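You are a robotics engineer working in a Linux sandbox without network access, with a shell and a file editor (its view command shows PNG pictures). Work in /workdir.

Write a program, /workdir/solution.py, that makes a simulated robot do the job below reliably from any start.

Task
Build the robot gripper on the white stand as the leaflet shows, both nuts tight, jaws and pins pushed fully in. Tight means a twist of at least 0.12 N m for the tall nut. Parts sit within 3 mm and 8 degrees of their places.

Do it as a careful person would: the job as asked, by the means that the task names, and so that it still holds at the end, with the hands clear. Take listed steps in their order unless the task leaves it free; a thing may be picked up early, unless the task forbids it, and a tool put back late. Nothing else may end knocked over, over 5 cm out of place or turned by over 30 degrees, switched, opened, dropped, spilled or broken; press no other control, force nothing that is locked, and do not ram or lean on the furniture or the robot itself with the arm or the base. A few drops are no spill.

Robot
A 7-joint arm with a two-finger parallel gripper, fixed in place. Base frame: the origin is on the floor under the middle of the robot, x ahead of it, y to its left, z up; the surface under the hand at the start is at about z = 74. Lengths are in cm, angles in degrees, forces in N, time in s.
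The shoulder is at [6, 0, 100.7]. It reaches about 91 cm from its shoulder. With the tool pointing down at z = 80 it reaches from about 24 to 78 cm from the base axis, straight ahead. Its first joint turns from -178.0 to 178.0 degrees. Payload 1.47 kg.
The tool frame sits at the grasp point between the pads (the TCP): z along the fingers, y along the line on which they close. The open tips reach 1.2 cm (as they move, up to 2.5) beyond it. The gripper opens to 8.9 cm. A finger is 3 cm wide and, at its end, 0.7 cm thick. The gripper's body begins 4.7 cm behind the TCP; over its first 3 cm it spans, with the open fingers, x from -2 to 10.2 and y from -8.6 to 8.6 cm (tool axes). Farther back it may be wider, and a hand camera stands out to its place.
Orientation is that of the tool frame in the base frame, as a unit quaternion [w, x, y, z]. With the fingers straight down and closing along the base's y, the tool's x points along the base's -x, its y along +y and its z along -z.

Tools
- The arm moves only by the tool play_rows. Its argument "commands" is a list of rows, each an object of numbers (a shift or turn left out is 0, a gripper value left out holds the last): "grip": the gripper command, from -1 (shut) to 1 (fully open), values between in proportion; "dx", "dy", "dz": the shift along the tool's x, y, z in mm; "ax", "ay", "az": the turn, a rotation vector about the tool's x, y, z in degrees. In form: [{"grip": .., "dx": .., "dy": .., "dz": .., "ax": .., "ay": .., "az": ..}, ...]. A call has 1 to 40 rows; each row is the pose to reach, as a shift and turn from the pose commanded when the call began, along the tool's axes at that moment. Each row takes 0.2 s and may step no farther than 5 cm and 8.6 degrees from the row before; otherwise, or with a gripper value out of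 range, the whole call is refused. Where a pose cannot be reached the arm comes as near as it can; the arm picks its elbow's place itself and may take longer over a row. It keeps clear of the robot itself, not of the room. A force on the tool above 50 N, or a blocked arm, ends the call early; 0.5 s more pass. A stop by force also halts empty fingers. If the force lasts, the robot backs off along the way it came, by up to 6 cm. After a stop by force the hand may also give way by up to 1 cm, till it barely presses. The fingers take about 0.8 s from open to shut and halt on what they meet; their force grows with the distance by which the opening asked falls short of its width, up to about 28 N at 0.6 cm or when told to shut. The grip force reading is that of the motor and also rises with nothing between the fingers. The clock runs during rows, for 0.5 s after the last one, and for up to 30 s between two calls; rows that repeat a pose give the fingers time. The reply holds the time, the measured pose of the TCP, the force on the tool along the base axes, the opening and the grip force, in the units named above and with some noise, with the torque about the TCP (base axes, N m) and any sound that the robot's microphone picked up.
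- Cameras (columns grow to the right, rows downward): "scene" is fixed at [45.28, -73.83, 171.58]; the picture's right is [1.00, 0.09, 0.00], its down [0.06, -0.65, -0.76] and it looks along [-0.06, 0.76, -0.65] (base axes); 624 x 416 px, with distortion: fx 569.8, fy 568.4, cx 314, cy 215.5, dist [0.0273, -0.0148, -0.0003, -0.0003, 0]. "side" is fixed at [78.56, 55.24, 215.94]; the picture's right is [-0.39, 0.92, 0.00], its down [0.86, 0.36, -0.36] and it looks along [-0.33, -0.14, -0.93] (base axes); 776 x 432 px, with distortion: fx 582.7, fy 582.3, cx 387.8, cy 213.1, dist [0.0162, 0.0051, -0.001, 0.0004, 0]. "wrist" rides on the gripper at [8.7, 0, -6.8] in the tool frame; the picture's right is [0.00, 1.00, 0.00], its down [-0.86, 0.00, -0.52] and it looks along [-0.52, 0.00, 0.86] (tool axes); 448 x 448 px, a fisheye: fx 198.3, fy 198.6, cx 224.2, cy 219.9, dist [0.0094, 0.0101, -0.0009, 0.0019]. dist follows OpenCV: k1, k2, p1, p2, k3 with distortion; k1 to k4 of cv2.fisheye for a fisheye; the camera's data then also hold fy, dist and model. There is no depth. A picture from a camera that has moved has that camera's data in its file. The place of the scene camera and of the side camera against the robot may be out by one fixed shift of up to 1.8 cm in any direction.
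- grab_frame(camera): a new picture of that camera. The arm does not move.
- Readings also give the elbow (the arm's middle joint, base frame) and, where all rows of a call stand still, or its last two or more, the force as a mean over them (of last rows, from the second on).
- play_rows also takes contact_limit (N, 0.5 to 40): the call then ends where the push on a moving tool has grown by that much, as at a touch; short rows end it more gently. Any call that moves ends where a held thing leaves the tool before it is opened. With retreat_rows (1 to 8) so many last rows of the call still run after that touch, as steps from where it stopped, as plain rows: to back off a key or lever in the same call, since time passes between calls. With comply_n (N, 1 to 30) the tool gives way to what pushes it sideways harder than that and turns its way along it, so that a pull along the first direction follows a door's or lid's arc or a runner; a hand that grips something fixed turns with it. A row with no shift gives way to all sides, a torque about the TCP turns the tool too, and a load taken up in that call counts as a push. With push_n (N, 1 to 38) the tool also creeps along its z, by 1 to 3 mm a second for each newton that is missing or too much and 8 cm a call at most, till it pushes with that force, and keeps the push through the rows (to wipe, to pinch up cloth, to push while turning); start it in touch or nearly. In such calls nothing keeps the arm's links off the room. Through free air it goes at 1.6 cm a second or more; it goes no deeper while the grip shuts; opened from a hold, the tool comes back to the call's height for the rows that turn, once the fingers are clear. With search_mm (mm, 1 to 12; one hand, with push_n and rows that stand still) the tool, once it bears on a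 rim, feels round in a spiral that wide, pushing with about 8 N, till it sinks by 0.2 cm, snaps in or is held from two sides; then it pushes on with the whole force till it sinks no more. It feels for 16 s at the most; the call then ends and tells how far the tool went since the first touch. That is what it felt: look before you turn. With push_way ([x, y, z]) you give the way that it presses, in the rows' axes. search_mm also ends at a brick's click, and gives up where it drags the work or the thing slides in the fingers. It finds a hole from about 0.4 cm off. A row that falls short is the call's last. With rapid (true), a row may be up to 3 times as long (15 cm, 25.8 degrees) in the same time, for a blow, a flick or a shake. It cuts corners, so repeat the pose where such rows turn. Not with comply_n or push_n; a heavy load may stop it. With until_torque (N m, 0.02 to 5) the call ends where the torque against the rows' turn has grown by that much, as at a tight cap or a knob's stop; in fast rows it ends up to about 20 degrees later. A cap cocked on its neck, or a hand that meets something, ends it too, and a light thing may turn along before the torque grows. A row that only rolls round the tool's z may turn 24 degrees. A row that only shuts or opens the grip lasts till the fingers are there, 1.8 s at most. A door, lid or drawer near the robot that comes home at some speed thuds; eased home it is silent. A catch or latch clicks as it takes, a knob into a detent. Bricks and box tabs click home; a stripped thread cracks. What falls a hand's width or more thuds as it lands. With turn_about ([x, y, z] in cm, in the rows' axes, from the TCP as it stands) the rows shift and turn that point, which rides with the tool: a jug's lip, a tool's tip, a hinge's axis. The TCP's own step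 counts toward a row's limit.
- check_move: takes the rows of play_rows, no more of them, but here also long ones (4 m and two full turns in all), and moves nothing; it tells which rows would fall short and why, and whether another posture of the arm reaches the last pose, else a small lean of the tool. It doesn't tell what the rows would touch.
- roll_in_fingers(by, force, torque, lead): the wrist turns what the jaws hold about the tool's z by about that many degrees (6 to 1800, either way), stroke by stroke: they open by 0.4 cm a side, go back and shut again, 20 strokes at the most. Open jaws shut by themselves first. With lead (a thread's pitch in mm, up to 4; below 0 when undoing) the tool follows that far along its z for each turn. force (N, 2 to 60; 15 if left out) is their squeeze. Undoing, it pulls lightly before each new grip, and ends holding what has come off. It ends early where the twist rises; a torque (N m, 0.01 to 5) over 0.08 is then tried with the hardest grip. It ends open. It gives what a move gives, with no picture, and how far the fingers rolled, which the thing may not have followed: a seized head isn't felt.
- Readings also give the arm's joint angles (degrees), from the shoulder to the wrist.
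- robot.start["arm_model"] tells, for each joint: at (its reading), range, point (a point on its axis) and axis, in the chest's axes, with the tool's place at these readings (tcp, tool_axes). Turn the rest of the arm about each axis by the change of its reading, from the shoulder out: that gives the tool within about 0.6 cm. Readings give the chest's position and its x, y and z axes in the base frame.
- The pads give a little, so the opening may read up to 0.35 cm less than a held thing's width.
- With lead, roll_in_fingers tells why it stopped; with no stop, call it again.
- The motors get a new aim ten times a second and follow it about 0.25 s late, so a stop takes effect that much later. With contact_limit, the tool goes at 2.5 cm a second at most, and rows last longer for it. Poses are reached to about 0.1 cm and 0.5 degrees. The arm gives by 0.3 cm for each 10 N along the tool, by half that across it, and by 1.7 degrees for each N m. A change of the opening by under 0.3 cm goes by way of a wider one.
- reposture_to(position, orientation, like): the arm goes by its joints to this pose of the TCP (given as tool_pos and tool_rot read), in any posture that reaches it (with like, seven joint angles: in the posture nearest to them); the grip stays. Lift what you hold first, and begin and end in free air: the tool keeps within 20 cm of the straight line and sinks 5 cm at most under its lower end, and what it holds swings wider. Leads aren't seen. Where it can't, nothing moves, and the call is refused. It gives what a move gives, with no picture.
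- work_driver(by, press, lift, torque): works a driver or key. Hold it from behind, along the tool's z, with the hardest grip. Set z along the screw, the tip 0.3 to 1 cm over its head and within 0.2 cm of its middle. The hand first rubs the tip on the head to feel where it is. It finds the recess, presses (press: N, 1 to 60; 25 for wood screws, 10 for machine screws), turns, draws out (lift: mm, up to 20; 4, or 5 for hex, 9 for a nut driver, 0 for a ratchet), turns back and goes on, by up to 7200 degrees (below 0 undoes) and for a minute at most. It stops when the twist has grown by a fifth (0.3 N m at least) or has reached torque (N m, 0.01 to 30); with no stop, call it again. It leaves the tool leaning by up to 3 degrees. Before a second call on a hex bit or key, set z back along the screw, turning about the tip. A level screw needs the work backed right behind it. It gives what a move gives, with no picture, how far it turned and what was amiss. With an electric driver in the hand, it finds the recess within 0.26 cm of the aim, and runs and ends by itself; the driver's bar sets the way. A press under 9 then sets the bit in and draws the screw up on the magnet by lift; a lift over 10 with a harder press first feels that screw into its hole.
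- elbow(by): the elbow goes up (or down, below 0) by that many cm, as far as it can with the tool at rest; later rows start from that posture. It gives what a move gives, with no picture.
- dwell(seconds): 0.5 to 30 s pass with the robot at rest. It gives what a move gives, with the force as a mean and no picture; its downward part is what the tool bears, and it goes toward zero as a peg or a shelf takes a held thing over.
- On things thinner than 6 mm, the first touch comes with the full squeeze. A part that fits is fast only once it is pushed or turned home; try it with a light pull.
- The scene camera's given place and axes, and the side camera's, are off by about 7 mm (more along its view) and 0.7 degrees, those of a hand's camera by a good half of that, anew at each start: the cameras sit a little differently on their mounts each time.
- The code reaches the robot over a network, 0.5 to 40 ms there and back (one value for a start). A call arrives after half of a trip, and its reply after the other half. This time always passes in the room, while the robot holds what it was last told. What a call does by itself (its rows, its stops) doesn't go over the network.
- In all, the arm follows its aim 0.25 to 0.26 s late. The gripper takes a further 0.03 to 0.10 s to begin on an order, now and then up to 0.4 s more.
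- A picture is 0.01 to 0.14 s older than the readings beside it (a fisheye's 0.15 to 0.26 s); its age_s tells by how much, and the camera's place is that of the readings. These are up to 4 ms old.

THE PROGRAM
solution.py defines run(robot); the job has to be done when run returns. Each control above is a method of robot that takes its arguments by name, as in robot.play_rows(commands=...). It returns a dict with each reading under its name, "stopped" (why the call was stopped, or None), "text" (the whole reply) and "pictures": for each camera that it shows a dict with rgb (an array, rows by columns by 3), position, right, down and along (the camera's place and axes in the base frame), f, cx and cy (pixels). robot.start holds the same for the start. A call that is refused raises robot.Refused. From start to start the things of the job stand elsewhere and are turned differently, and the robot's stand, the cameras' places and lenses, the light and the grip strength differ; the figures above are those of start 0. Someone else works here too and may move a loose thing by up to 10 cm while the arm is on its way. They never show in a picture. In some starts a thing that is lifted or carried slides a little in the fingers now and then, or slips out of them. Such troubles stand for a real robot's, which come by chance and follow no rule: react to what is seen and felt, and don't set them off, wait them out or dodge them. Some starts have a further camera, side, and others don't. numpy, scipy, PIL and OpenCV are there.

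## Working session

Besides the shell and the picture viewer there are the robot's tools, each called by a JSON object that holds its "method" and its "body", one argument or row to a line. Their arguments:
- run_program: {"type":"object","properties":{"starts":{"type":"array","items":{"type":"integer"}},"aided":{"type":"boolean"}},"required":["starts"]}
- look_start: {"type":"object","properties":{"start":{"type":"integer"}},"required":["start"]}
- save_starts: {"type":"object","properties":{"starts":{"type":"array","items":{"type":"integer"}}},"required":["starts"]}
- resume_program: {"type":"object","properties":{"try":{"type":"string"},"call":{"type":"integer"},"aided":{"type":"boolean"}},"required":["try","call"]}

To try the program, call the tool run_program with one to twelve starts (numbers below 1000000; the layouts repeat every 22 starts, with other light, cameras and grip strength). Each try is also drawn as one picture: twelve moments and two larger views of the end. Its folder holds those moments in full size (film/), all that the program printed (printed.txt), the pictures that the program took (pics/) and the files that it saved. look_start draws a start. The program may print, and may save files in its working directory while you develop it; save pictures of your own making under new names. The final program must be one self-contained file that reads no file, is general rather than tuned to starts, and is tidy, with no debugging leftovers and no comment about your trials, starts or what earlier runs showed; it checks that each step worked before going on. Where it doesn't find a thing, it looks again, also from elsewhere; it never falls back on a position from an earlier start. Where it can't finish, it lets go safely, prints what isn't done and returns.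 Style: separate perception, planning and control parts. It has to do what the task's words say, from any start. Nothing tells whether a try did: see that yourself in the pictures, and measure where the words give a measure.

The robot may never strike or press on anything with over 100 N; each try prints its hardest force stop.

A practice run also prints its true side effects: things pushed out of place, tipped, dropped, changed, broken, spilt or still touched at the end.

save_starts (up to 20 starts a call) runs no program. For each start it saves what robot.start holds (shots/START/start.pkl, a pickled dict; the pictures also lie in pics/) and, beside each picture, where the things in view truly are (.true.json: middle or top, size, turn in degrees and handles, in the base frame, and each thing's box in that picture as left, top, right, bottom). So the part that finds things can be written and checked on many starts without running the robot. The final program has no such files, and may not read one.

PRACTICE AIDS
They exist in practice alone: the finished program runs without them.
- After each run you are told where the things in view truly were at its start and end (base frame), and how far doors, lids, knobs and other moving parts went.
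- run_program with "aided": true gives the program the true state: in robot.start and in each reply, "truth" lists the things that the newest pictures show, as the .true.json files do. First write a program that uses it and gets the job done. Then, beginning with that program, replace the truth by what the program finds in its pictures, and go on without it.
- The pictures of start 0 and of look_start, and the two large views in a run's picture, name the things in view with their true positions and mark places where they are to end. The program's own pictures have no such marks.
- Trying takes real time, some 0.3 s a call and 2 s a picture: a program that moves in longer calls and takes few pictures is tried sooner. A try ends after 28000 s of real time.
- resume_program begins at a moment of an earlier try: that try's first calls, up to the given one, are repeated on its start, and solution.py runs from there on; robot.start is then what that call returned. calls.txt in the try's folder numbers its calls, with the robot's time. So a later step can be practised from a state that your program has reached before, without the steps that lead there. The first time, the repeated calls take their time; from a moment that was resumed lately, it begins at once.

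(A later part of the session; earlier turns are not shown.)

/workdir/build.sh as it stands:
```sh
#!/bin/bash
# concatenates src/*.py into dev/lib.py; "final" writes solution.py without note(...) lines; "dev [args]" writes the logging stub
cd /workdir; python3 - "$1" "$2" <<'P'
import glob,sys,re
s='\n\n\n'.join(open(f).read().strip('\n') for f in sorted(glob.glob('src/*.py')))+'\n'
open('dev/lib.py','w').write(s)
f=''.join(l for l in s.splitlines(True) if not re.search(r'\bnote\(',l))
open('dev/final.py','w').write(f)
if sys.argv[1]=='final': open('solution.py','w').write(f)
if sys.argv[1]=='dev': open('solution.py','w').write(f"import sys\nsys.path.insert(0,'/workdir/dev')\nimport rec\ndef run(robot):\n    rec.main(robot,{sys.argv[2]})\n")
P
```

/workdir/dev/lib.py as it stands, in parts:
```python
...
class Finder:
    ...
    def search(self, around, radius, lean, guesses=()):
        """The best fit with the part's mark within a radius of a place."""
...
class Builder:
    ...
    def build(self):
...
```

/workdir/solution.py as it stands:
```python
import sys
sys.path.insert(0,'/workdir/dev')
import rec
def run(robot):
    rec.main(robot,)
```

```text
truly, at the end (base frame, cm): adapter plate middle [41.8, 38.9, 77.5], turned 135.0 degrees; flat gasket middle [41.7, 38.9, 78.2], turned -45.0 degrees; gripper housing middle [42.5, 38.1, 80.1], turned -45.0 degrees; return spring middle [41.7, 38.9, 79.7], turned -121.0 degrees; gripper piston middle [41.7, 38.9, 82.2], turned 9.0 degrees; piston sensor middle [42.3, 34.4, 80.9], turned 88.0 degrees; jaw guide middle [41.7, 38.9, 82.9], turned -45.0 degrees; base jaw middle [40.1, 40.5, 84.6], turned 135.0 degrees; gripper finger middle [43.4, 37.2, 88.0], turned -45.0 degrees; locking pin middle [34.8, 43.7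, 74.7], turned -68.0 degrees; finger pad middle [59.6, 1.5, 75.8], turned 51.0 degrees; base jaw middle [43.4, 37.2, 84.6], turned -45.0 degrees; gripper finger middle [40.1, 40.5, 88.0], turned 135.0 degrees; locking pin middle [56.6, 22.7, 75.5], turned -85.0 degrees; finger pad middle [73.4, 13.0, 75.4], turned 78.0 degrees; tall nut middle [39.6, 36.8, 83.9], turned 166.0 degrees
back nut: the nut does not come tight
right pin: the fingers met something on their way to the part
right pin: the fingers met something on their way to the part
right pin: the fingers met something on their way to the part
right pin: the fingers met something on their way to the part
right pin: the fingers met something on their way to the part
right pin: the fingers met something on their way to the part
right pin: the fingers met something on their way to the part
right pin: the fingers met something on their way to the part
right pin: the fingers met something on their way to the part
right pin: the fingers met something on their way to the part
right pin: the fingers met something on their way to the part
right pin: the fingers met something on their way to the part

start 5: the program crashed; ended at 1697 s after 596 calls; force stops 0; side effects: pg nut0 on the floor; picture: runs/010_start5/film.png
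truly, at the start (base frame, cm): adapter plate middle [37.3, 16.5, 74.5], turned 29.0 degrees; flat gasket middle [30.7, 48.4, 75.8], turned -45.0 degrees; gripper housing middle [16.9, 50.3, 76.6], turned -7.0 degrees; return spring middle [50.3, 19.5, 75.4], turned -44.0 degrees; gripper piston middle [35.8, 44.0, 76.5], turned 163.0 degrees; piston sensor middle [58.1, 36.0, 76.2], turned -44.0 degrees; jaw guide middle [66.0, 22.2, 75.7], turned 157.0 degrees; base jaw middle [32.8, 28.2, 76.4], turned -45.0 degrees; gripper finger middle [52.5, 38.9, 77.1], turned 154.0 degrees; locking pin middle [70.4, -1.5, 75.5], turned -21.0 degrees; finger pad middle [58.7, 31.1, 75.0], turned 10.0 degrees; base jaw middle [59.9, 13.8, 76.8], turned -173.0 degrees; gripper finger middle [84.3, 4.3, 75.0], turned 69.0 degrees; locking pin middle [66.6, -12.5, 74.7], turned -129.0 degrees; finger pad middle [83.0, -2.4, 75.0], turned 100.0 degrees; tall nut middle [58.9, -10.6, 75.3], turned 163.0 degrees
truly, at the end (base frame, cm): adapter plate middle [45.3, 28.3, 77.5], turned -45.0 degrees; flat gasket middle [45.3, 28.3, 78.2], turned -45.0 degrees; gripper housing middle [46.1, 27.5, 80.1], turned -45.0 degrees; return spring middle [45.3, 28.3, 79.7], turned 59.0 degrees; gripper piston middle [45.3, 28.3, 82.2], turned 144.0 degrees; piston sensor middle [46.0, 23.8, 80.9], turned -6.0 degrees; jaw guide middle [45.3, 28.3, 82.9], turned 135.0 degrees; base jaw middle [32.8, 28.2, 76.4], turned -45.0 degrees; gripper finger middle [52.5, 38.9, 77.1], turned 154.0 degrees; locking pin middle [70.4, -1.5, 75.5], turned -21.0 degrees; finger pad middle [58.7, 31.1, 75.0], turned 10.0 degrees; base jaw middle [59.9, 13.8, 76.8], turned -173.0 degrees; gripper finger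 middle [84.3, 4.3, 75.0], turned 69.0 degrees; locking pin middle [66.6, -12.5, 74.7], turned -129.0 degrees; finger pad middle [83.0, -2.4, 75.0], turned 100.0 degrees; tall nut middle [-140.6, 74.7, 0.8], turned 56.0 degrees
 in self.scene.fitted and not self.attempt(step.title, self.work_on, step):
                                                   ~~~~~~~~~~~~^^^^^^^^^^^^^^^^^^^^^^^^^^^^^^^^
  File "/workdir/dev/lib.py", line 2239, in attempt
    if action(*arguments):
       ~~~~~~^^^^^^^^^^^^
  File "/workdir/dev/lib.py", line 2284, in work_on
    self.eyes.locate(part)
    ~~~~~~~~~~~~~~~~^^^^^^
  File "/workdir/dev/lib.py", line 2163, in locate
    self.seek(part)
    ~~~~~~~~~^^^^^^
  File "/workdir/dev/lib.py", line 2133, in seek
    self.spot_missing(views)
    ~~~~~~~~~~~~~~~~~^^^^^^^
  File "/workdir/dev/lib.py", line 2120, in spot_missing
    if part.pose is None and (fit := spot(part.kind, views, self.scene, self.ruled_out[part.kind])):
                                     ~~~~^^^^^^^^^^^^^^^^^^^^^^^^^^^^^^^^^^^^^^^^^^^^^^^^^^^^^^^^^
  File "/workdir/dev/lib.py", line 1118, in spot
    fit = finder.search(place, 0.5 + 0.25 * kind.solid.reach, lean)
  File "/workdir/dev/lib.py", line 903, in search
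    fits = [self.polish(pose) for pose in (*finalists, *guesses)]
            ~~~~~~~~~~~^^^^^^
  File "/workdir/dev/lib.py", line 910, in polish
    pose = refine(self.solid, pose, self.views, hidden_by=self.others)
  File "/workdir/dev/lib.py", line 825, in refine
    rows, offsets, weights = edge_equations(view, apply(pose, points),
                             ~~~~~~~~~~~~~~^^^^^^^^^^^^^^^^^^^^^^^^^^^
                                            rotate(pose, tangents), lengths, pivot, span)
                                            ^^^^^^^^^^^^^^^^^^^^^^^^^^^^^^^^^^^^^^^^^^^^^
  File "/workdir/dev/lib.py", line 759, in edge_equations
    normals, offsets, distinct, _ = view.match_edges(points, tangents, span)
                                    ~~~~~~~~~~~~~~~~^^^^^^^^^^^^^^^^^^^^^^^^
  File "/workdir/dev/lib.py", line 740, in match_edges
    left, right = (look_up(self.tones, probes + side * along[..., None, :].astype(np.float32))
    ^^^^^^^^^^^
  File "/workdir/dev/lib.py", line 740, in <genexpr>
    left, right = (look_up(self.tones, probes + side * along[..., None, :].astype(np.float32))
                   ~~~~~~~^^^^^^^^^^^^^^^^^^^^^^^^^^^^^^^^^^^^^^^^^^^^^^^^^^^^^^^^^^^^^^^^^^^^
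  File "/workdir/dev/lib.py", line 587, in look_up
    values = cv2.remap(image, padded, None, interpolation, borderMode=cv2.BORDER_REPLICATE)
cv2.error: OpenCV(4.12.0) /io/opencv/modules/imgproc/src/imgwarp.cpp:1703: error: (-215:Assertion failed) !_map1.empty() in function 'remap'

start 6: the program crashed; ended at 1684 s after 866 calls; force stops 0; side effects: none; picture: runs/010_start6/film.png
truly, at the start (base frame, cm): adapter plate middle [57.9, -2.9, 75.3], turned -39.0 degrees; flat gasket middle [61.0, 7.5, 75.8], turned -90.0 degrees; gripper housing middle [57.2, 16.1, 76.6], turned -119.0 degrees; return spring middle [43.0, 15.4, 74.8], turned 165.0 degrees; gripper piston middle [71.8, 16.0, 75.7], turned 121.0 degrees; piston sensor middle [42.7, -21.7, 76.2], turned 11.0 degrees; jaw guide middle [61.0, -35.5, 75.8], turned -90.0 degrees; base jaw middle [66.6, -17.1, 76.0], turned 127.0 degrees; gripper finger middle [48.1, -34.4, 77.9], turned -15.0 degrees; locking pin middle [41.4, -30.7, 74.7], turned -177.0 degrees; finger pad middle [40.2, -48.1, 75.0], turned 172.0 degrees; base jaw middle [41.3, -63.2, 76.0], turned 8.0 degrees; gripper finger middle [58.6, -47.5, 77.9], turned -151.0 degrees; locking pin middle [46.3, -59.8, 74.7], turned 2.0 degrees; finger pad middle [54.3, -41.4, 75.8], turned 7.0 degrees; tall nut middle [53.7, -12.7, 76.3], turned -7.0 degrees
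truly, at the end (base frame, cm): adapter plate middle [57.0, -17.0, 77.5], turned -90.0 degrees; flat gasket middle [57.0, -17.0, 78.2], turned -90.0 degrees; gripper housing middle [57.0, -18.0, 80.1], turned -90.0 degrees; return spring middle [57.1, -17.0, 79.7], turned 119.0 degrees; gripper piston middle [57.0, -16.9, 82.2], turned 95.0 degrees; piston sensor middle [54.3, -20.5, 80.9], turned -49.0 degrees; jaw guide middle [57.0, -17.0, 82.9], turned -90.0 degrees; base jaw middle [57.0, -19.2, 84.6], turned 89.0 degrees; gripper finger middle [48.1, -34.4, 77.9], turned -15.0 degrees; locking pin middle [41.4, -30.7, 74.7], turned -177.0 degrees; finger pad middle [40.2, -48.1, 75.0], turned 172.0 degrees; base jaw middle [63.8, -19.3, 75.4], turned -90.0 degrees; gripper finger middle [58.6, -47.5, 77.9], turned -151.0 degrees; locking pin middle [46.3, -59.8, 74.7], turned 2.0 degrees; finger pad middle [54.3, -41.4, 75.8], turned 7.0 degrees; tall nut middle [54.0, -17.0, 83.9], turned 7.0 degrees
^^^^^^^^^^^^^^^^^
  File "/workdir/dev/lib.py", line 2239, in attempt
    if action(*arguments):
       ~~~~~~^^^^^^^^^^^^
  File "/workdir/dev/lib.py", line 2284, in work_on
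    self.eyes.locate(part)
    ~~~~~~~~~~~~~~~~^^^^^^
  File "/workdir/dev/lib.py", line 2163, in locate
    self.seek(part)
    ~~~~~~~~~^^^^^^
  File "/workdir/dev/lib.py", line 2127, in seek
    self.spot_missing(self.look_at(np.r_[part.last_seen[:2], TABLE_Z + 1], count=4, distance=25), [part])
    ~~~~~~~~~~~~~~~~~^^^^^^^^^^^^^^^^^^^^^^^^^^^^^^^^^^^^^^^^^^^^^^^^^^^^^^^^^^^^^^^^^^^^^^^^^^^^^^^^^^^^
  File "/workdir/dev/lib.py", line 2120, in spot_missing
    if part.pose is None and (fit := spot(part.kind, views, self.scene, self.ruled_out[part.kind])):
                                     ~~~~^^^^^^^^^^^^^^^^^^^^^^^^^^^^^^^^^^^^^^^^^^^^^^^^^^^^^^^^^
  File "/workdir/dev/lib.py", line 1118, in spot
    fit = finder.search(place, 0.5 + 0.25 * kind.solid.reach, lean)
  File "/workdir/dev/lib.py", line 903, in search
    fits = [self.polish(pose) for pose in (*finalists, *guesses)]
            ~~~~~~~~~~~^^^^^^
  File "/workdir/dev/lib.py", line 910, in polish
    pose = refine(self.solid, pose, self.views, hidden_by=self.others)
  File "/workdir/dev/lib.py", line 825, in refine
    rows, offsets, weights = edge_equations(view, apply(pose, points),
                             ~~~~~~~~~~~~~~^^^^^^^^^^^^^^^^^^^^^^^^^^^
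                                            rotate(pose, tangents), lengths, pivot, span)
                                            ^^^^^^^^^^^^^^^^^^^^^^^^^^^^^^^^^^^^^^^^^^^^^
  File "/workdir/dev/lib.py", line 759, in edge_equations
    normals, offsets, distinct, _ = view.match_edges(points, tangents, span)
                                    ~~~~~~~~~~~~~~~~^^^^^^^^^^^^^^^^^^^^^^^^
  File "/workdir/dev/lib.py", line 740, in match_edges
    left, right = (look_up(self.tones, probes + side * along[..., None, :].astype(np.float32))
    ^^^^^^^^^^^
  File "/workdir/dev/lib.py", line 740, in <genexpr>
    left, right = (look_up(self.tones, probes + side * along[..., None, :].astype(np.float32))
                   ~~~~~~~^^^^^^^^^^^^^^^^^^^^^^^^^^^^^^^^^^^^^^^^^^^^^^^^^^^^^^^^^^^^^^^^^^^^
  File "/workdir/dev/lib.py", line 587, in look_up
    values = cv2.remap(image, padded, None, interpolation, borderMode=cv2.BORDER_REPLICATE)
cv2.error: OpenCV(4.12.0) /io/opencv/modules/imgproc/src/imgwarp.cpp:1703: error: (-215:Assertion failed) !_map1.empty() in function 'remap'

start 7: the program crashed; ended at 1964 s after 1005 calls; force stops 0; side effects: none; picture: runs/010_start7/film.png
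truly, at the start (base frame, cm): adapter plate middle [30.0, 55.9, 75.3], turned -142.0 degrees; flat gasket middle [23.7, 62.6, 75.8], turned -45.0 degrees; gripper housing middle [20.8, 71.3, 76.6], turned 49.0 degrees; return spring middle [12.9, 64.5, 75.6], turned 102.0 degrees; gripper piston middle [7.6, 52.3, 75.7], turned -73.0 degrees; piston sensor middle [43.6, 48.3, 74.7], turned -71.0 degrees; jaw guide middle [48.8, 44.8, 75.6], turned 43.0 degrees; base jaw middle [48.7, 29.2, 76.8], turned 180.0 degrees; gripper finger middle [25.5, 32.4, 77.1], turned -86.0 degrees; locking pin middle [35.9, 33.5, 74.7], turned 52.0 degrees; finger pad middle [70.1, 43.2, 75.0], turned 159.0 degrees; base jaw middle [60.9, 20.5, 76.8], turned -173.0 degrees; gripper finger middle [61.5, 1.9, 77.1], turned 124.0 degrees; locking pin middle [67.7, 29.7, 76.0], turned 175.0 degrees; finger pad middle [73.2, 8.7, 75.0], turned -41.0 degrees; tall nut middle [64.6, 5.5, 75.3], turned -176.0 degrees
truly, at the end (base frame, cm): adapter plate middle [38.2, 42.4, 77.5], turned 135.0 degrees; flat gasket middle [38.2, 42.4, 78.2], turned -45.0 degrees; gripper housing middle [39.0, 41.7, 80.1], turned -45.0 degrees; return spring middle [38.3, 42.3, 79.7], turned 78.0 degrees; gripper piston middle [38.2, 42.4, 82.2], turned -101.0 degrees; piston sensor middle [38.9, 37.9, 80.9], turned -143.0 degrees; jaw guide middle [38.2, 42.4, 82.9], turned -45.0 degrees; base jaw middle [39.8, 40.7, 84.6], turned -44.0 degrees; gripper finger middle [39.8, 40.8, 88.0], turned -45.0 degrees; locking pin middle [20.9, 49.8, 75.5], turned 165.0 degrees; finger pad middle [70.1, 43.2, 75.0], turned 159.0 degrees; base jaw middle [36.5, 43.9, 84.6], turned -45.0 degrees; gripper finger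 middle [49.6, 33.3, 77.9], turned 130.0 degrees; locking pin middle [67.7, 29.7, 76.0], turned 175.0 degrees; finger pad middle [73.2, 8.7, 75.0], turned -41.0 degrees; tall nut middle [40.3, 44.6, 83.9], turned -155.0 degrees
^^^^^^^^^^^^^^^^^
  File "/workdir/dev/lib.py", line 2239, in attempt
    if action(*arguments):
       ~~~~~~^^^^^^^^^^^^
  File "/workdir/dev/lib.py", line 2284, in work_on
    self.eyes.locate(part)
    ~~~~~~~~~~~~~~~~^^^^^^
  File "/workdir/dev/lib.py", line 2163, in locate
    self.seek(part)
    ~~~~~~~~~^^^^^^
  File "/workdir/dev/lib.py", line 2127, in seek
    self.spot_missing(self.look_at(np.r_[part.last_seen[:2], TABLE_Z + 1], count=4, distance=25), [part])
    ~~~~~~~~~~~~~~~~~^^^^^^^^^^^^^^^^^^^^^^^^^^^^^^^^^^^^^^^^^^^^^^^^^^^^^^^^^^^^^^^^^^^^^^^^^^^^^^^^^^^^
  File "/workdir/dev/lib.py", line 2120, in spot_missing
    if part.pose is None and (fit := spot(part.kind, views, self.scene, self.ruled_out[part.kind])):
                                     ~~~~^^^^^^^^^^^^^^^^^^^^^^^^^^^^^^^^^^^^^^^^^^^^^^^^^^^^^^^^^
  File "/workdir/dev/lib.py", line 1118, in spot
    fit = finder.search(place, 0.5 + 0.25 * kind.solid.reach, lean)
  File "/workdir/dev/lib.py", line 903, in search
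    fits = [self.polish(pose) for pose in (*finalists, *guesses)]
            ~~~~~~~~~~~^^^^^^
  File "/workdir/dev/lib.py", line 910, in polish
    pose = refine(self.solid, pose, self.views, hidden_by=self.others)
  File "/workdir/dev/lib.py", line 825, in refine
    rows, offsets, weights = edge_equations(view, apply(pose, points),
                             ~~~~~~~~~~~~~~^^^^^^^^^^^^^^^^^^^^^^^^^^^
                                            rotate(pose, tangents), lengths, pivot, span)
                                            ^^^^^^^^^^^^^^^^^^^^^^^^^^^^^^^^^^^^^^^^^^^^^
  File "/workdir/dev/lib.py", line 759, in edge_equations
    normals, offsets, distinct, _ = view.match_edges(points, tangents, span)
                                    ~~~~~~~~~~~~~~~~^^^^^^^^^^^^^^^^^^^^^^^^
  File "/workdir/dev/lib.py", line 740, in match_edges
    left, right = (look_up(self.tones, probes + side * along[..., None, :].astype(np.float32))
    ^^^^^^^^^^^
  File "/workdir/dev/lib.py", line 740, in <genexpr>
    left, right = (look_up(self.tones, probes + side * along[..., None, :].astype(np.float32))
                   ~~~~~~~^^^^^^^^^^^^^^^^^^^^^^^^^^^^^^^^^^^^^^^^^^^^^^^^^^^^^^^^^^^^^^^^^^^^
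  File "/workdir/dev/lib.py", line 587, in look_up
    values = cv2.remap(image, padded, None, interpolation, borderMode=cv2.BORDER_REPLICATE)
cv2.error: OpenCV(4.12.0) /io/opencv/modules/imgproc/src/imgwarp.cpp:1703: error: (-215:Assertion failed) !_map1.empty() in function 'remap'

start 8: the program crashed; ended at 1696 s after 982 calls; force stops 0; side effects: none; picture: runs/010_start8/film.png
truly, at the start (base frame, cm): adapter plate middle [28.2, 33.4, 75.0], turned 74.0 degrees; flat gasket middle [37.6, 47.5, 75.8], turned -27.0 degrees; gripper housing middle [20.2, 50.9, 76.6], turned -127.0 degrees; return spring middle [40.3, 38.3, 75.6], turned 163.0 degrees; gripper piston middle [38.0, 21.8, 75.7], turned 3.0 degrees; piston sensor middle [38.1, 33.7, 77.0], turned -50.0 degrees; jaw guide middle [79.8, -2.1, 75.6], turned 79.0 degrees; base jaw middle [50.7, 10.8, 76.8], turned -70.0 degrees; gripper finger middle [63.0, 31.9, 77.1], turned -149.0 degrees; locking pin middle [51.4, 3.3, 74.7], turned -13.0 degrees; finger pad middle [44.8, 16.7, 75.0], turned 108.0 degrees; base jaw middle [62.6, 16.2, 76.8], turned 92.0 degrees; gripper finger middle [59.9, 25.3, 75.8], turned -168.0 degrees; locking pin middle [57.5, 39.5, 74.7], turned -76.0 degrees; finger pad middle [77.5, 9.1, 75.8], turned 83.0 degrees; tall nut middle [57.6, -2.6, 75.3], turned 76.0 degrees
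truly, at the end (base frame, cm): adapter plate middle [52.4, 28.3, 77.5], turned 135.0 degrees; flat gasket middle [52.4, 28.3, 78.2], turned -45.0 degrees; gripper housing middle [53.1, 27.5, 80.1], turned -45.0 degrees; return spring middle [52.4, 28.4, 79.7], turned 133.0 degrees; gripper piston middle [52.4, 28.2, 82.2], turned 10.0 degrees; piston sensor middle [53.1, 23.8, 80.9], turned -143.0 degrees; jaw guide middle [52.4, 28.3, 82.9], turned -45.0 degrees; base jaw middle [50.8, 29.8, 84.6], turned -45.0 degrees; gripper finger middle [54.1, 26.5, 88.0], turned -46.0 degrees; locking pin middle [50.2, 29.3, 85.7], turned 137.0 degrees; finger pad middle [44.8, 16.7, 75.0], turned 108.0 degrees; base jaw middle [54.1, 26.6, 84.6], turned -46.0 degrees; gripper finger middle [50.8, 29.9, 88.0], turned 135.0 degrees; locking pin middle [53.6, 26.1, 85.7], turned -47.0 degrees; finger pad middle [77.5, 9.1, 75.8], turned 83.0 degrees; tall nut middle [54.4, 30.4, 83.9], turned 79.0 degrees
^^^^^^^^^^^^^^^^^
  File "/workdir/dev/lib.py", line 2239, in attempt
    if action(*arguments):
       ~~~~~~^^^^^^^^^^^^
  File "/workdir/dev/lib.py", line 2284, in work_on
    self.eyes.locate(part)
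    ~~~~~~~~~~~~~~~~^^^^^^
  File "/workdir/dev/lib.py", line 2163, in locate
    self.seek(part)
    ~~~~~~~~~^^^^^^
  File "/workdir/dev/lib.py", line 2127, in seek
    self.spot_missing(self.look_at(np.r_[part.last_seen[:2], TABLE_Z + 1], count=4, distance=25), [part])
    ~~~~~~~~~~~~~~~~~^^^^^^^^^^^^^^^^^^^^^^^^^^^^^^^^^^^^^^^^^^^^^^^^^^^^^^^^^^^^^^^^^^^^^^^^^^^^^^^^^^^^
  File "/workdir/dev/lib.py", line 2120, in spot_missing
    if part.pose is None and (fit := spot(part.kind, views, self.scene, self.ruled_out[part.kind])):
                                     ~~~~^^^^^^^^^^^^^^^^^^^^^^^^^^^^^^^^^^^^^^^^^^^^^^^^^^^^^^^^^
  File "/workdir/dev/lib.py", line 1118, in spot
    fit = finder.search(place, 0.5 + 0.25 * kind.solid.reach, lean)
  File "/workdir/dev/lib.py", line 903, in search
    fits = [self.polish(pose) for pose in (*finalists, *guesses)]
            ~~~~~~~~~~~^^^^^^
  File "/workdir/dev/lib.py", line 910, in polish
    pose = refine(self.solid, pose, self.views, hidden_by=self.others)
  File "/workdir/dev/lib.py", line 825, in refine
    rows, offsets, weights = edge_equations(view, apply(pose, points),
                             ~~~~~~~~~~~~~~^^^^^^^^^^^^^^^^^^^^^^^^^^^
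                                            rotate(pose, tangents), lengths, pivot, span)
                                            ^^^^^^^^^^^^^^^^^^^^^^^^^^^^^^^^^^^^^^^^^^^^^
  File "/workdir/dev/lib.py", line 759, in edge_equations
    normals, offsets, distinct, _ = view.match_edges(points, tangents, span)
                                    ~~~~~~~~~~~~~~~~^^^^^^^^^^^^^^^^^^^^^^^^
  File "/workdir/dev/lib.py", line 740, in match_edges
    left, right = (look_up(self.tones, probes + side * along[..., None, :].astype(np.float32))
    ^^^^^^^^^^^
  File "/workdir/dev/lib.py", line 740, in <genexpr>
    left, right = (look_up(self.tones, probes + side * along[..., None, :].astype(np.float32))
                   ~~~~~~~^^^^^^^^^^^^^^^^^^^^^^^^^^^^^^^^^^^^^^^^^^^^^^^^^^^^^^^^^^^^^^^^^^^^
  File "/workdir/dev/lib.py", line 587, in look_up
    values = cv2.remap(image, padded, None, interpolation, borderMode=cv2.BORDER_REPLICATE)
cv2.error: OpenCV(4.12.0) /io/opencv/modules/imgproc/src/imgwarp.cpp:1703: error: (-215:Assertion failed) !_map1.empty() in function 'remap'

start 13: the program crashed; ended at 2027 s after 1110 calls; force stops 0; side effects: pg pin1 on the floor; picture: runs/010_start13/film.png
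truly, at the start (base frame, cm): adapter plate middle [13.7, 59.0, 74.5], turned 2.0 degrees; flat gasket middle [-15.8, 49.4, 75.8], turned 0.0 degrees; gripper housing middle [-24.9, 39.7, 76.6], turned 21.0 degrees; return spring middle [0.6, 35.4, 74.8], turned -96.0 degrees; gripper piston middle [-9.2, 52.5, 76.5], turned -63.0 degrees; piston sensor middle [-3.9, 46.5, 77.0], turned 74.0 degrees; jaw guide middle [36.1, 44.4, 75.8], turned 103.0 degrees; base jaw middle [15.0, 44.2, 76.0], turned 102.0 degrees; gripper finger middle [7.0, 60.5, 77.1], turned -50.0 degrees; locking pin middle [1.0, 52.0, 75.7], turned 2.0 degrees; finger pad middle [31.3, 57.1, 75.8], turned 86.0 degrees; base jaw middle [8.3, 37.5, 76.0], turned -69.0 degrees; gripper finger middle [45.5, 38.7, 77.9], turned -159.0 degrees; locking pin middle [51.5, 33.1, 74.7], turned -129.0 degrees; finger pad middle [39.9, 54.1, 75.8], turned 53.0 degrees; tall nut middle [28.1, 29.2, 75.3], turned -96.0 degrees
truly, at the end (base frame, cm): adapter plate middle [7.0, 47.0, 77.5], turned 179.0 degrees; flat gasket middle [7.0, 47.0, 78.2], turned 179.0 degrees; gripper housing middle [8.1, 47.0, 80.1], turned 0.0 degrees; return spring middle [7.0, 47.0, 79.7], turned -104.0 degrees; gripper piston middle [7.0, 47.0, 82.2], turned -76.0 degrees; piston sensor middle [10.5, 44.3, 80.9], turned -23.0 degrees; jaw guide middle [7.0, 46.9, 82.9], turned 180.0 degrees; base jaw middle [4.8, 47.0, 84.6], turned -180.0 degrees; gripper finger middle [9.4, 46.9, 88.0], turned 0.0 degrees; locking pin middle [9.4, 46.3, 85.7], turned 4.0 degrees; finger pad middle [31.3, 57.1, 75.8], turned 86.0 degrees; base jaw middle [9.4, 46.9, 84.6], turned 0.0 degrees; gripper finger middle [4.8, 47.0,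 88.0], turned -179.0 degrees; locking pin middle [57.0, 11.3, 0.7], turned -41.0 degrees; finger pad middle [39.9, 54.1, 75.8], turned 53.0 degrees; tall nut middle [7.0, 50.0, 83.9], turned -91.0 degrees
 in self.scene.fitted and not self.attempt(step.title, self.work_on, step):
                                                   ~~~~~~~~~~~~^^^^^^^^^^^^^^^^^^^^^^^^^^^^^^^^
  File "/workdir/dev/lib.py", line 2239, in attempt
    if action(*arguments):
       ~~~~~~^^^^^^^^^^^^
  File "/workdir/dev/lib.py", line 2284, in work_on
    self.eyes.locate(part)
    ~~~~~~~~~~~~~~~~^^^^^^
  File "/workdir/dev/lib.py", line 2163, in locate
    self.seek(part)
    ~~~~~~~~~^^^^^^
  File "/workdir/dev/lib.py", line 2133, in seek
    self.spot_missing(views)
    ~~~~~~~~~~~~~~~~~^^^^^^^
  File "/workdir/dev/lib.py", line 2120, in spot_missing
    if part.pose is None and (fit := spot(part.kind, views, self.scene, self.ruled_out[part.kind])):
                                     ~~~~^^^^^^^^^^^^^^^^^^^^^^^^^^^^^^^^^^^^^^^^^^^^^^^^^^^^^^^^^
  File "/workdir/dev/lib.py", line 1118, in spot
    fit = finder.search(place, 0.5 + 0.25 * kind.solid.reach, lean)
  File "/workdir/dev/lib.py", line 903, in search
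    fits = [self.polish(pose) for pose in (*finalists, *guesses)]
            ~~~~~~~~~~~^^^^^^
  File "/workdir/dev/lib.py", line 910, in polish
    pose = refine(self.solid, pose, self.views, hidden_by=self.others)
  File "/workdir/dev/lib.py", line 825, in refine
    rows, offsets, weights = edge_equations(view, apply(pose, points),
                             ~~~~~~~~~~~~~~^^^^^^^^^^^^^^^^^^^^^^^^^^^
                                            rotate(pose, tangents), lengths, pivot, span)
                                            ^^^^^^^^^^^^^^^^^^^^^^^^^^^^^^^^^^^^^^^^^^^^^
  File "/workdir/dev/lib.py", line 759, in edge_equations
    normals, offsets, distinct, _ = view.match_edges(points, tangents, span)
                                    ~~~~~~~~~~~~~~~~^^^^^^^^^^^^^^^^^^^^^^^^
  File "/workdir/dev/lib.py", line 740, in match_edges
    left, right = (look_up(self.tones, probes + side * along[..., None, :].astype(np.float32))
    ^^^^^^^^^^^
  File "/workdir/dev/lib.py", line 740, in <genexpr>
    left, right = (look_up(self.tones, probes + side * along[..., None, :].astype(np.float32))
                   ~~~~~~~^^^^^^^^^^^^^^^^^^^^^^^^^^^^^^^^^^^^^^^^^^^^^^^^^^^^^^^^^^^^^^^^^^^^
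  File "/workdir/dev/lib.py", line 587, in look_up
    values = cv2.remap(image, padded, None, interpolation, borderMode=cv2.BORDER_REPLICATE)
cv2.error: OpenCV(4.12.0) /io/opencv/modules/imgproc/src/imgwarp.cpp:1703: error: (-215:Assertion failed) !_map1.empty() in function 'remap'

start 15: the program ran to its end; ended at 3707 s after 1730 calls; force stops 0; side effects: none; picture: runs/010_start15/film.png
truly, at the start (base frame, cm): adapter plate middle [45.3, 37.7, 75.2], turned -95.0 degrees; flat gasket middle [50.0, 54.5, 75.7], turned -88.0 degrees; gripper housing middle [49.9, 64.3, 76.6], turned -82.0 degrees; return spring middle [58.2, 34.9, 74.8], turned -61.0 degrees; gripper piston middle [32.0, 33.8, 75.7], turned -140.0 degrees; piston sensor middle [61.9, 45.3, 76.2], turned -94.0 degrees; jaw guide middle [54.1, 18.6, 75.9], turned -38.0 degrees; base jaw middle [32.1, 39.6, 76.0], turned -33.0 degrees; gripper finger middle [29.2, 10.1, 75.1], turned 141.0 degrees; locking pin middle [36.7, 24.6, 74.7], turned -173.0 degrees; finger pad middle [59.7, 5.3, 75.0], turned 160.0 degrees; base jaw middle [36.7, -4.5, 76.8], turned 113.0 degrees; gripper finger middle [68.9, 0.2, 77.1], turned 9.0 degrees; locking pin middle [32.6, -13.4, 74.7], turned -142.0 degrees; finger pad middle [40.2, 21.1, 75.4], turned 104.0 degrees; tall nut middle [61.3, -3.1, 75.3], turned -96.0 degrees
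truly, at the end (base frame, cm): adapter plate middle [47.0, 28.0, 77.5], turned -90.0 degrees; flat gasket middle [47.0, 28.0, 78.2], turned -90.0 degrees; gripper housing middle [47.0, 26.8, 80.1], turned -90.0 degrees; return spring middle [47.0, 27.9, 79.7], turned -57.0 degrees; gripper piston middle [47.0, 28.0, 82.3], turned -158.0 degrees; piston sensor middle [44.3, 24.4, 80.9], turned 150.0 degrees; jaw guide middle [47.0, 28.0, 82.9], turned 90.0 degrees; base jaw middle [47.0, 25.7, 84.6], turned 89.0 degrees; gripper finger middle [47.1, 25.7, 88.0], turned -91.0 degrees; locking pin middle [46.4, 25.8, 85.7], turned -91.0 degrees; finger pad middle [47.1, 29.8, 90.4], turned 89.0 degrees; base jaw middle [47.1, 30.4, 84.6], turned -91.0 degrees; gripper finger middle [47.1, 30.4, 88.0], turned 89.0 degrees; locking pin middle [46.5, 30.4, 85.7], turned 91.0 degrees; finger pad middle [47.1, 26.3, 90.4], turned -92.0 degrees; tall nut middle [44.0, 28.0, 83.9], turned -109.0 degrees
adapter plate: the part has slipped out of the fingers
adapter plate: the part has slipped out of the fingers
adapter plate: the adapter is nowhere to be seen
adapter plate: the adapter is nowhere to be seen
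spring: the spring has been moved
spring: the spring is not where it was seen
piston: the part has slipped out of the fingers
piston: the part does not sit in its place
front nut: the nut does not come tight
front nut: the nut does not come tight
back nut: the nut does not come tight
back nut: the nut does not come tight
right finger: the arm does not reach its aim
right finger: the held thing left the tool; the commanded pose is now the measured one
right pin: the part does not sit in its place
left pin: the held thing left the tool; the commanded pose is now the measured one
left pin: the part does not sit in its place
left pin: the part does not sit in its place
left pin: the part does not sit in its place
left pin: the part does not sit in its place
left pin: the part does not sit in its place
```

```bash
cd /workdir
for s in 0 1 2; do echo == $s; grep -E " roll |STEP [78] |nut does" runs/010_start$s/log.txt | cut -d' ' -f5- | cut -c1-110 | sed 's/the twist at the wrist rose to the//' | head -22| tr '\n' ';'; done
```

```text
== 0
STEP 7 front nut 279;roll 1060.00  [ 0.   -0.02  0.68];roll 1080.00  [-0.01 -0.08  0.99];roll 900.00  [0.01 0.02 1.14];roll 900.00  [ 0.   -0.01  1.29];roll 184.00  torque asked for [-0.02 -0.06  1.18];STEP 8 back nut 279;roll 1070.00  [ 0.01 -0.02  0.61];roll 1070.00  [ 0.04 -0.04  0.89];roll 900.00  [ 0.02 -0.05  1.12];roll 363.00  torque asked for [ 0.01 -0.1   1.17];== 1
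STEP 7 front nut 278;roll 1050.00  [-0.03 -0.02  0.74];roll 1080.00  [0.01 0.02 0.96];roll 246.00 it turns too hard, or the strokes slip, at about 0.15 N m [-0.03  0.01  0.99];roll 386.00 it turns too hard, or the strokes slip, at about 0.17 N m [-0.02 -0.07  1.03];roll 940.00  [-0.06 -0.06  1.16];MISHAP the nut does not come tight;roll 1050.00  [-0.06 -0.03  0.48];roll 207.00  torque asked for [-0.06 -0.03  0.49];STEP 8 back nut 278;roll 1050.00  [-0.01 -0.    0.65];roll 1080.00  [-0.06 -0.04  0.84];roll 554.00 it turns too hard, or the strokes slip, at about 0.18 N m [-0.08 -0.02  0.96];roll 524.00 it turns too hard, or the strokes slip, at about 0.19 N m [-0.01 -0.01  1.15];roll 491.00  [0.03 0.02 1.23];MISHAP the nut does not come tight;roll 591.00 it turns too hard, or the strokes slip, at about 0.16 N m [-0.03 -0.    0.47];roll 960.00  [-0.03 -0.04  0.63];roll 900.00  [0.04 0.02 0.78];roll 900.00  [-0.1  -0.06  0.81];roll 194.00 it turns too hard, or the strokes slip, at about 0.18 N m [-0.05 -0.03  0.83];MISHAP the nut does not come tight;== 2
STEP 7 front nut 279;roll 1050.00  [ 0.03 -0.01  0.69];roll 1080.00  [ 0.02 -0.05  0.9 ];roll 900.00  [ 0.01 -0.12  1.14];roll 816.00  [ 0.03 -0.02  1.26];roll 884.00  [0.06 0.   1.28];MISHAP the nut does not come tight;roll 1050.00  [0.04 0.07 0.59];roll 209.00 it turns too hard, or the strokes slip, at about 0.18 N m [-0.02 -0.03  0.73];roll 313.00 it turns too hard, or the strokes slip, at about 0.19 N m [ 0.01 -0.06  0.82];roll 189.00  torque asked for [0.04 0.01 0.85];STEP 8 back nut 279;roll 1060.00  [-0.02 -0.05  0.65];roll 1070.00  [-0.01  0.03  0.87];roll 900.00  [-0.03  0.08  0.97];roll 900.00  [ 0.04 -0.04  1.17];roll 456.00  [-0.02 -0.01  1.28];MISHAP the nut does not come tight;roll 400.00  [-0.04 -0.01  0.45];roll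 216.00 it turns too hard, or the strokes slip, at about 0.15 N m [-0.    0.04  0.49];roll 940.00  [0.02 0.02 0.73];roll 650.00  [-0.03  0.    0.85];
```

```bash
cd /workdir; for s in 0 1 2 3 4 6 7 8 13 15; do echo -n "$s: "; grep -o "grip_force: [0-9.]*" runs/010_start$s/rec.txt | cut -d' ' -f2 | sort -n | tail -40 | head -1 | tr '\n' ' '; grep -E " roll " runs/010_start$s/log.txt | cut -d' ' -f6- | sed 's/the twist at the wrist rose to the torque asked for/OK/; s/it turns too hard, or the strokes slip, at about//; s/\[.*//; s/\.00//; s/N m//' | head -24 | tr -s ' \n' ' '; echo; done; grep roll_in runs/010_start1/rec.txt | sed -n 3,5p | sed 's/tool_pos.*ft_force/ft/; s/joint angles.*\]//' | cut -c1-420
```

```text
0: 28.2 1060 1080 900 900 184 OK 1070 1070 900 363 OK 
1: 28.1 1050 1080 246 0.15 386 0.17 940 1050 207 OK 1050 1080 554 0.18 524 0.19 491 591 0.16 960 900 900 194 0.18 570 451 393 0.18 686 0.19 323 0.16 481 750 
2: 28.3 1050 1080 900 816 884 1050 209 0.18 313 0.19 189 OK 1060 1070 900 900 456 400 216 0.15 940 650 1030 700 533 0.19 1070 184 0.18 1060 
3: 28.1 1050 1080 900 194 0.19 334 0.18 179 0.18 169 OK 1060 1080 183 0.18 164 OK 
4: 28.1 1060 1070 363 OK 1090 1080 478 304 0.15 970 219 0.16 149 0.16 149 0.18 123 0.19 222 OK 
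6: 28.1 1070 1080 452 0.19 433 OK 1090 1080 183 0.17 153 0.19 870 609 123 OK 
7: 28.1 1070 1070 250 0.15 94 0.17 890 1070 261 0.17 736 113 0.18 646 174 OK 1080 1060 183 OK 
8: 28.1 1060 1080 428 0.18 93 OK 1090 1070 645 194 OK 
13: 25.1 1050 1080 900 508 0.18 353 OK 1060 1070 183 0.16 252 0.17 970 164 0.18 380 0.16 283 OK 
15: 28.2 1050 1080 389 0.18 709 215 0.19 870 600 329 0.18 1030 287 0.16 870 559 0.19 192 OK 1060 1080 890 193 0.18 143 0.17 163 0.16 169 0.17 966 0.18 950 220 0.19 1042 
404 roll_in_fingers {'by': 1800, 'force': 15, 'torque': 0.2, 'lead': 1.0} => it turns too hard, or the strokes slip, at about 0.15 N m clock: 675.2 | ft: [0.8, -0.1, -0.4] | mean force: [-0.01, -0.06, 0.14] | torque: [0.06, -0.01, 0.0] | finger_gap: 2.52 | grip_force: 0.1 |  | fingers rolled: 246.0 | strokes: 4 | stopped: it turns too hard, or the strokes slip, at about 0.15 N m
405 roll_in_fingers {'by': 1800, 'force': 15, 'torque': 0.2, 'lead': 1.0} => it turns too hard, or the strokes slip, at about 0.17 N m clock: 716.8 | ft: [-0.3, -0.4, -0.3] | mean force: [-0.17, -0.08, 0.23] | torque: [0.0, 0.03, 0.03] | finger_gap: 2.52 | grip_force: 0.1 |  | fingers rolled: 386.0 | strokes: 5 | stopped: it turns too hard, or the strokes slip, at about 0.17 N m
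406 roll_in_fingers {'by': 1800, 'force': 15, 'torque': 0.2, 'lead': 1.0} =>  clock: 780.8 | ft: [-0.3, -0.5, -0.3] | mean force: [-0.05, 0.13, -0.1] | torque: [-0.03, 0.02, -0.01] | finger_gap: 2.52 | grip_force: 0.1 |  | fingers rolled: 940.0 | strokes: 6
```

```bash
cd /workdir; cat > dev/mis.sh <<'E'
#!/bin/bash
# mis.sh RUN START before after maxlines: context of mishaps
grep -v -E " (support|roll|review) " /workdir/runs/$1_start$2/log.txt | grep -B${3:-3} -A${4:-0} -E "MISHAP" | grep -v "nut does not come" | sed 's/ cpu[0-9]*//; s/ t[0-9]* / /; s/  */ /g' | cut -c1-150 | head -${5:-30}
E
chmod +x dev/mis.sh; for s in 5 6 7 8 13; do echo == $s; dev/mis.sh 010 $s 7 0 200 | grep -v -E "TRUE.* (before|held) |^--" | grep -B7 MISHAP | grep -v -E " (before|held) " | tail -14; done
```

```text
== 5
#17 c56 STEP -1 surveyed 277
#18 c56 STEP 0 adapter plate 277
#19 c66 locate adapter 0.74 0.79 0.07 0.04 TRUE[ 0.03 -0.03 -0.03] tilt 0/0
#20 c66 plan adapter True 0.52 5.60 0.00 0.00
#22 c71 MISHAP the adapter has been moved
#23 c83 locate adapter 0.05 -0.84 1.78 43.58 TRUE[-6.31 5.36 -1.5 ] tilt 0/35
#24 c83 spot adapter 0.71 0.86 TRUE[ 0.02 -0.09 -0.03] tilt 0/0
#25 c83 MISHAP the adapter is not where it was seen
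--
#157 c527 STEP 8 back nut 277
#158 c536 locate nut 0.73 0.73 0.06 3.86 TRUE[ 0.01 0.02 -0. ] tilt 0/0
#159 c536 plan nut True 0.11 1.60 0.00 0.00
#161 c544 shut 1.66 1.60 [-0.03 0.08 0.02] [0.7, -0.5, 0.2]
#163 c549 lifted 1.66 TRUE[-0.03 -0.04 -0.07] tilt 0/0
== 6
#164 c649 plan nut False 6.79 1.60 30.00 60.00
#166 c662 shut 1.64 1.60 [ 0.02 -0.06 -0.06] [0.3, -0.7, 0.2]
#168 c666 straight [ 34.6 17.8 -0.3 116.5 -37. 55.6 -59.7] [ 42.87 47.95 0. 77.33 -40.34 101.05 142.39]
#169 c667 MISHAP the arm does not reach its aim
#170 c671 straight [ 1.7 74.4 83.8 71.3 -87.4 142. -175.4] [ 43.48 41.07 0. 74.55 -41.6 108.69 136.26]
#171 c672 MISHAP the arm does not reach its aim
#172 c673 straight [ 1.7 74.4 83.8 71.3 -87.4 142. -175.4] [ 43.48 41.07 0. 74.55 -41.6 108.69 136.26]
#173 c674 MISHAP the arm does not reach its aim
--
#213 c808 STEP 10 left jaw 276
#214 c817 locate jaw 0.66 0.34 0.08 179.38 TRUE[ 0. 0. -0.03] tilt 0/0
#215 c817 plan jaw True 2.04 1.20 15.00 15.00
#217 c825 shut 1.25 1.20 [ 0.01 -0.04 0.02] [-0.1, 0.2, 0.1]
#219 c830 lifted 1.25 TRUE[ 0.03 0. -0.02] tilt 0/0
== 7
#97 c436 shut 1.48 1.48 [-0.01 -0.02 0.04] [0.5, -0.1, 0.0]
#99 c441 lifted 1.48 TRUE[ 0.02 -0.04 -0.02] tilt 0/0
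#101 c457 spot sensor 0.59 0.45 TRUE[0.1 0.13 0.03] tilt 90/90
#102 c466 locate sensor 0.62 0.67 0.19 3.73 TRUE[0.06 0.03 0.03] tilt 90/90
#103 c466 plan sensor False 6.58 1.48 30.00 60.00
#105 c479 shut 1.47 1.48 [-0.01 0.14 -0.02] [0.6, -0.4, 1.1]
#107 c483 straight [ 37.5 19.6 2.3 111.3 -35. 60.8 -58.1] [ 38.65 33.93 0. 100.1 -52.91 84.34 138.52]
#108 c484 MISHAP the arm does not reach its aim
--
#248 c955 STEP 12 left finger 282
#249 c964 locate finger 0.61 0.69 0.10 3.58 TRUE[ 0.05 0. -0.08] tilt 0/0
#250 c964 plan finger True 0.13 2.10 0.00 0.00
#252 c972 shut 2.07 2.10 [-0.04 -0.05 -0.06] [0.7, -0.3, 0.2]
#254 c977 lifted 2.07 TRUE[ 0.01 -0.05 0.01] tilt 0/0
== 8
#223 c861 plan pin False 7.75 4.10 48.35 0.00
#226 c875 shut 0.00 4.10 [-0.05 0.09 -0.22] [-4.2, -1.7, 5.7]
#227 c877 MISHAP the fingers did not close on the part
#228 c893 unsure pin 0.35 0.19 TRUE[ 0.58 1.19 -0.77] tilt 120/158
#229 c893 locate pin 0.42 0.30 5.42 144.88 TRUE[1.54 1.91 0.16] tilt 120/84
#230 c893 plan pin False 2.62 1.38 16.23 0.00
#233 c907 shut 1.41 1.38 [-0. 0. 0.01] [-0.6, -0.3, 0.3]
#235 c910 MISHAP the part has slipped out of the fingers
#236 c930 spot pin 0.45 0.44 TRUE[1.57 1.81 0.22] tilt 129/80
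#237 c945 unsure pin 0.37 0.15 TRUE[1.64 1.79 0.18] tilt 129/85
#238 c945 locate pin 0.37 0.39 2.55 43.97 TRUE[1.1 1.52 1.12] tilt 129/38
#239 c945 plan pin False 6.00 1.38 20.93 45.00
#242 c959 shut 1.40 1.38 [-0.03 0.05 -0.06] [0.4, 0.0, 1.4]
#244 c962 MISHAP the part has slipped out of the fingers
== 13
#248 c938 spot pad 0.62 0.94 TRUE[-0.03 0.03 -0.04] tilt 0/180
#249 c938 MISHAP the pin is nowhere to be seen
#250 c968 resurvey 
#251 c968 spot pad 0.63 0.93 TRUE[-0.05 0.01 -0.04] tilt 0/180
#252 c968 spot pad 0.69 0.91 TRUE[ 0. -0.03 -0.04] tilt 0/90
#253 c968 MISHAP the pin is nowhere to be seen
#254 c998 resurvey 
#255 c998 spot pad 0.72 0.94 TRUE[-0.03 0.03 -0.04] tilt 0/0
#256 c998 spot pad 0.68 0.94 TRUE[ 0.02 -0. -0.04] tilt 0/0
#257 c998 MISHAP the pin is nowhere to be seen
#258 c1028 resurvey 
#259 c1028 spot pad 0.72 0.94 TRUE[-0.06 0.04 -0.04] tilt 0/0
#260 c1028 spot pad 0.64 0.93 TRUE[ 0.01 0. -0.04] tilt 0/90
#261 c1028 MISHAP the pin is nowhere to be seen
```

```bash
cd /workdir/dev; cat > slips.py <<'E'
import sys,re,glob,numpy as np
np.set_printoptions(precision=1,suppress=True)
def calls(d):
    out=[]
    for l in open(d+'/rec.txt'):
        m=re.match(r'(\d+) (\w+) .*clock: ([\d.]+) \| tool_pos: (\[.*?\]).*finger_gap: ([-\d.]+)',l)
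        if m:out.append((int(m[1]),m[2],float(m[3]),np.array(eval(m[4])),float(m[5]),l))
    return out
if __name__=='__main__':
  for d in sorted(glob.glob(f'../runs/{sys.argv[1]}_start*')):
    C=calls(d);L=[l.split() for l in open(d+'/log.txt')]
    shuts=[(int(l[1][1:]),l[5],i) for i,l in enumerate(L) if len(l)>5 and l[4]=='shut']
    for i,c in enumerate(C):
        if 'left the tool' in c[5]:
            k=max(j for j,s in enumerate(shuts) if s[0]<c[0]);s=shuts[k];g=[x for x in C if x[0]==s[0]][0];p=[l for l in L[:s[2]] if l[4]=='plan'][-1]
            print(d.split('start')[1],f'grasp{k}',p[5:9],c[0],c[1],f'dt {c[2]-g[2]:.1f} call {c[2]-C[i-1][2]:.1f} moved',c[3]-g[3],'in call',c[3]-C[i-1][3],'gap',g[4],c[4])
E
python3 slips.py 010; echo; cd ..; for s in 0 1 2 3 4 5 6 7 8 13 15; do grep -E " (plan|held|lifted|ready) " runs/010_start$s/log.txt | grep -v MISHAP | python3 -c "
import sys,re,numpy as np
for l in sys.stdin:
    w=l.split()
    if w[4]=='plan':k=w[5];h=None;continue
    m=re.search(r'TRUE\[(.*)\] tilt (.*)/(.*)',l)
    if not m:continue
    e=np.array(list(map(float,m[1].split())));t=abs(float(m[2])-float(m[3]))
    if (np.linalg.norm(e)>.2 or (t>4 and k!='pin')) and not(k=='nut' and np.linalg.norm(e)>2):print($s,w[0],k,w[4],w[5],e,m[2],m[3])
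"; done | head -70
```

```text
13 grasp18 ['pin', 'True', '2.26', '1.38'] 891 play_rows dt 7.8 call 0.7 moved [-45.2   5.9  18.9] in call [ 0.  -0.  -0.1] gap 1.38 0.0
15 grasp0 ['adapter', 'False', '4.57', '8.40'] 82 play_rows dt 4.7 call 2.1 moved [-0.1 -0.1 12.5] in call [-0.  -0.   8.6] gap 8.41 0.01
15 grasp1 ['adapter', 'True', '2.61', '5.60'] 129 play_rows dt 17.1 call 0.7 moved [ 2.  -8.7  2.8] in call [ 0.1 -0.4 -0.3] gap 5.56 0.0
15 grasp7 ['piston', 'True', '0.14', '1.18'] 503 play_rows dt 4.2 call 0.8 moved [0.1 0.  4.1] in call [0.1 0.1 0.1] gap 1.18 0.01
15 grasp21 ['finger', 'True', '0.21', '2.10'] 1041 reposture_to dt 5.7 call 0.8 moved [-0.   0.  14.5] in call [0. 0. 0.] gap 2.05 0.0
15 grasp26 ['pin', 'False', '4.14', '1.38'] 1266 reposture_to dt 5.5 call 2.1 moved [19.6 22.3  8.7] in call [19.6 22.2 -0.1] gap 1.43 0.0
2 grasp25 ['pad', 'True', '0.07', '2.20'] 1119 play_rows dt 58.1 call 0.7 moved [-0.  -0.1 18.2] in call [-0.  0. -0.] gap 2.2 0.0
3 grasp3 ['sensor', 'True', '0.73', '1.48'] 208 reposture_to dt 7.7 call 2.9 moved [ 13.  -33.5  13. ] in call [ 12.9 -33.6   0.1] gap 1.48 0.0
5 grasp11 ['nut', 'True', '0.11', '1.60'] 551 reposture_to dt 7.0 call 2.3 moved [-11.6  41.2  13. ] in call [-11.7  41.1   0.3] gap 1.66 0.0
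5 grasp11 ['nut', 'True', '0.11', '1.60'] 553 reposture_to dt 9.4 call 0.9 moved [-11.6  41.1  13. ] in call [0. 0. 0.] gap 1.66 0.0
6 grasp5 ['housing', 'True', '0.02', '4.80'] 321 play_rows dt 59.1 call 1.9 moved [ 0.8 -0.4  1.8] in call [  0.1   0.1 -10.9] gap 4.78 0.02
6 grasp17 ['jaw', 'True', '2.04', '1.20'] 832 reposture_to dt 7.6 call 2.5 moved [15.2 52.7 14.5] in call [15.3 52.8  0.2] gap 1.25 0.0
6 grasp17 ['jaw', 'True', '2.04', '1.20'] 834 reposture_to dt 10.0 call 0.9 moved [15.2 52.7 14.5] in call [0. 0. 0.] gap 1.25 0.0
7 grasp3 ['housing', 'True', '1.24', '4.80'] 208 play_rows dt 3.1 call 2.0 moved [ 0. -0.  4.] in call [ 0. -0.  4.] gap 4.81 0.0
7 grasp4 ['housing', 'True', '1.25', '4.80'] 246 reposture_to dt 7.5 call 2.8 moved [ 20.6 -28.4  11.5] in call [ 20.7 -28.4   0. ] gap 4.83 0.01
7 grasp5 ['housing', 'True', '0.03', '4.80'] 286 play_rows dt 4.2 call 0.8 moved [0.1 0.  4.2] in call [-0.   0.   0.1] gap 4.79 0.0
7 grasp9 ['sensor', 'True', '0.70', '1.48'] 443 reposture_to dt 7.0 call 2.4 moved [-14.8  24.1  11.5] in call [-14.8  24.1  -0.1] gap 1.48 0.01
7 grasp22 ['finger', 'True', '0.13', '2.10'] 979 reposture_to dt 7.4 call 2.3 moved [-25.   42.1  19. ] in call [-24.7  42.1  -0. ] gap 2.07 0.01
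7 grasp22 ['finger', 'True', '0.13', '2.10'] 981 reposture_to dt 9.8 call 0.8 moved [-25.   42.1  19. ] in call [-0.   0.   0.1] gap 2.07 0.01
8 grasp19 ['pin', 'False', '2.62', '1.38'] 910 play_rows dt 2.6 call 1.5 moved [0.1 0.1 4. ] in call [0.1 0.1 4. ] gap 1.41 0.02
8 grasp20 ['pin', 'False', '6.00', '1.38'] 962 play_rows dt 2.7 call 1.7 moved [0.2 0.1 4.4] in call [0.2 0.1 4.4] gap 1.4 0.02

2 #299 pad ready 2.19 [ 0.04  0.   -0.31] 1 0
2 #387 pad held 2.07 [ 0.07 -0.05 -0.01] 89 80
3 #82 spring held 2.91 [-0.06  0.1  -0.04] 36 31
3 #83 spring lifted 2.91 [-0.02 -0.   -0.02] 36 31
3 #84 spring ready 2.91 [ 0.    0.01 -0.01] 5 0
3 #200 finger ready 2.08 [-0.05  0.05 -0.21] 1 0
4 #68 spring held 3.01 [ 0.02 -0.06 -0.02] 0 8
5 #43 gasket ready 4.82 [-0.03  0.05 -0.22] 0 0
5 #76 spring lifted 3.00 [ 0.06 -0.05 -0.09] 20 28
5 #77 spring ready 3.00 [ 0.01 -0.04 -0.1 ] 7 0
6 #38 adapter held 5.60 [1.04 1.25 0.04] 0 0
6 #39 adapter lifted 5.60 [ 1.04  1.29 -0.06] 0 0
6 #40 adapter ready 5.60 [ 1.59 -0.03 -0.01] 0 0
6 #74 housing ready 4.78 [ 0.05 -0.01 -0.45] 1 0
7 #69 housing lifted 0.00 [ 0.87 -1.29 -4.11] 0 0
8 #234 pin held 1.41 [1.54 1.91 0.16] 121 84
8 #243 pin held 1.40 [1.14 1.47 1.14] 122 38
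13 #73 sensor held 1.46 [-0.06  0.04 -0.24] 0 0
15 #32 adapter ready 5.61 [-0.09  0.04 -0.32] 6 0
15 #142 piston lifted 0.01 [-0.03  0.03 -4.03] 0 0
15 #151 piston ready 1.16 [ 0.01 -0.   -0.33] 0 0
15 #162 piston held 1.22 [-0.08 -0.03 -0.22] 0 0
15 #270 jaw ready 1.20 [ 0.04  0.09 -0.95] 11 0
```

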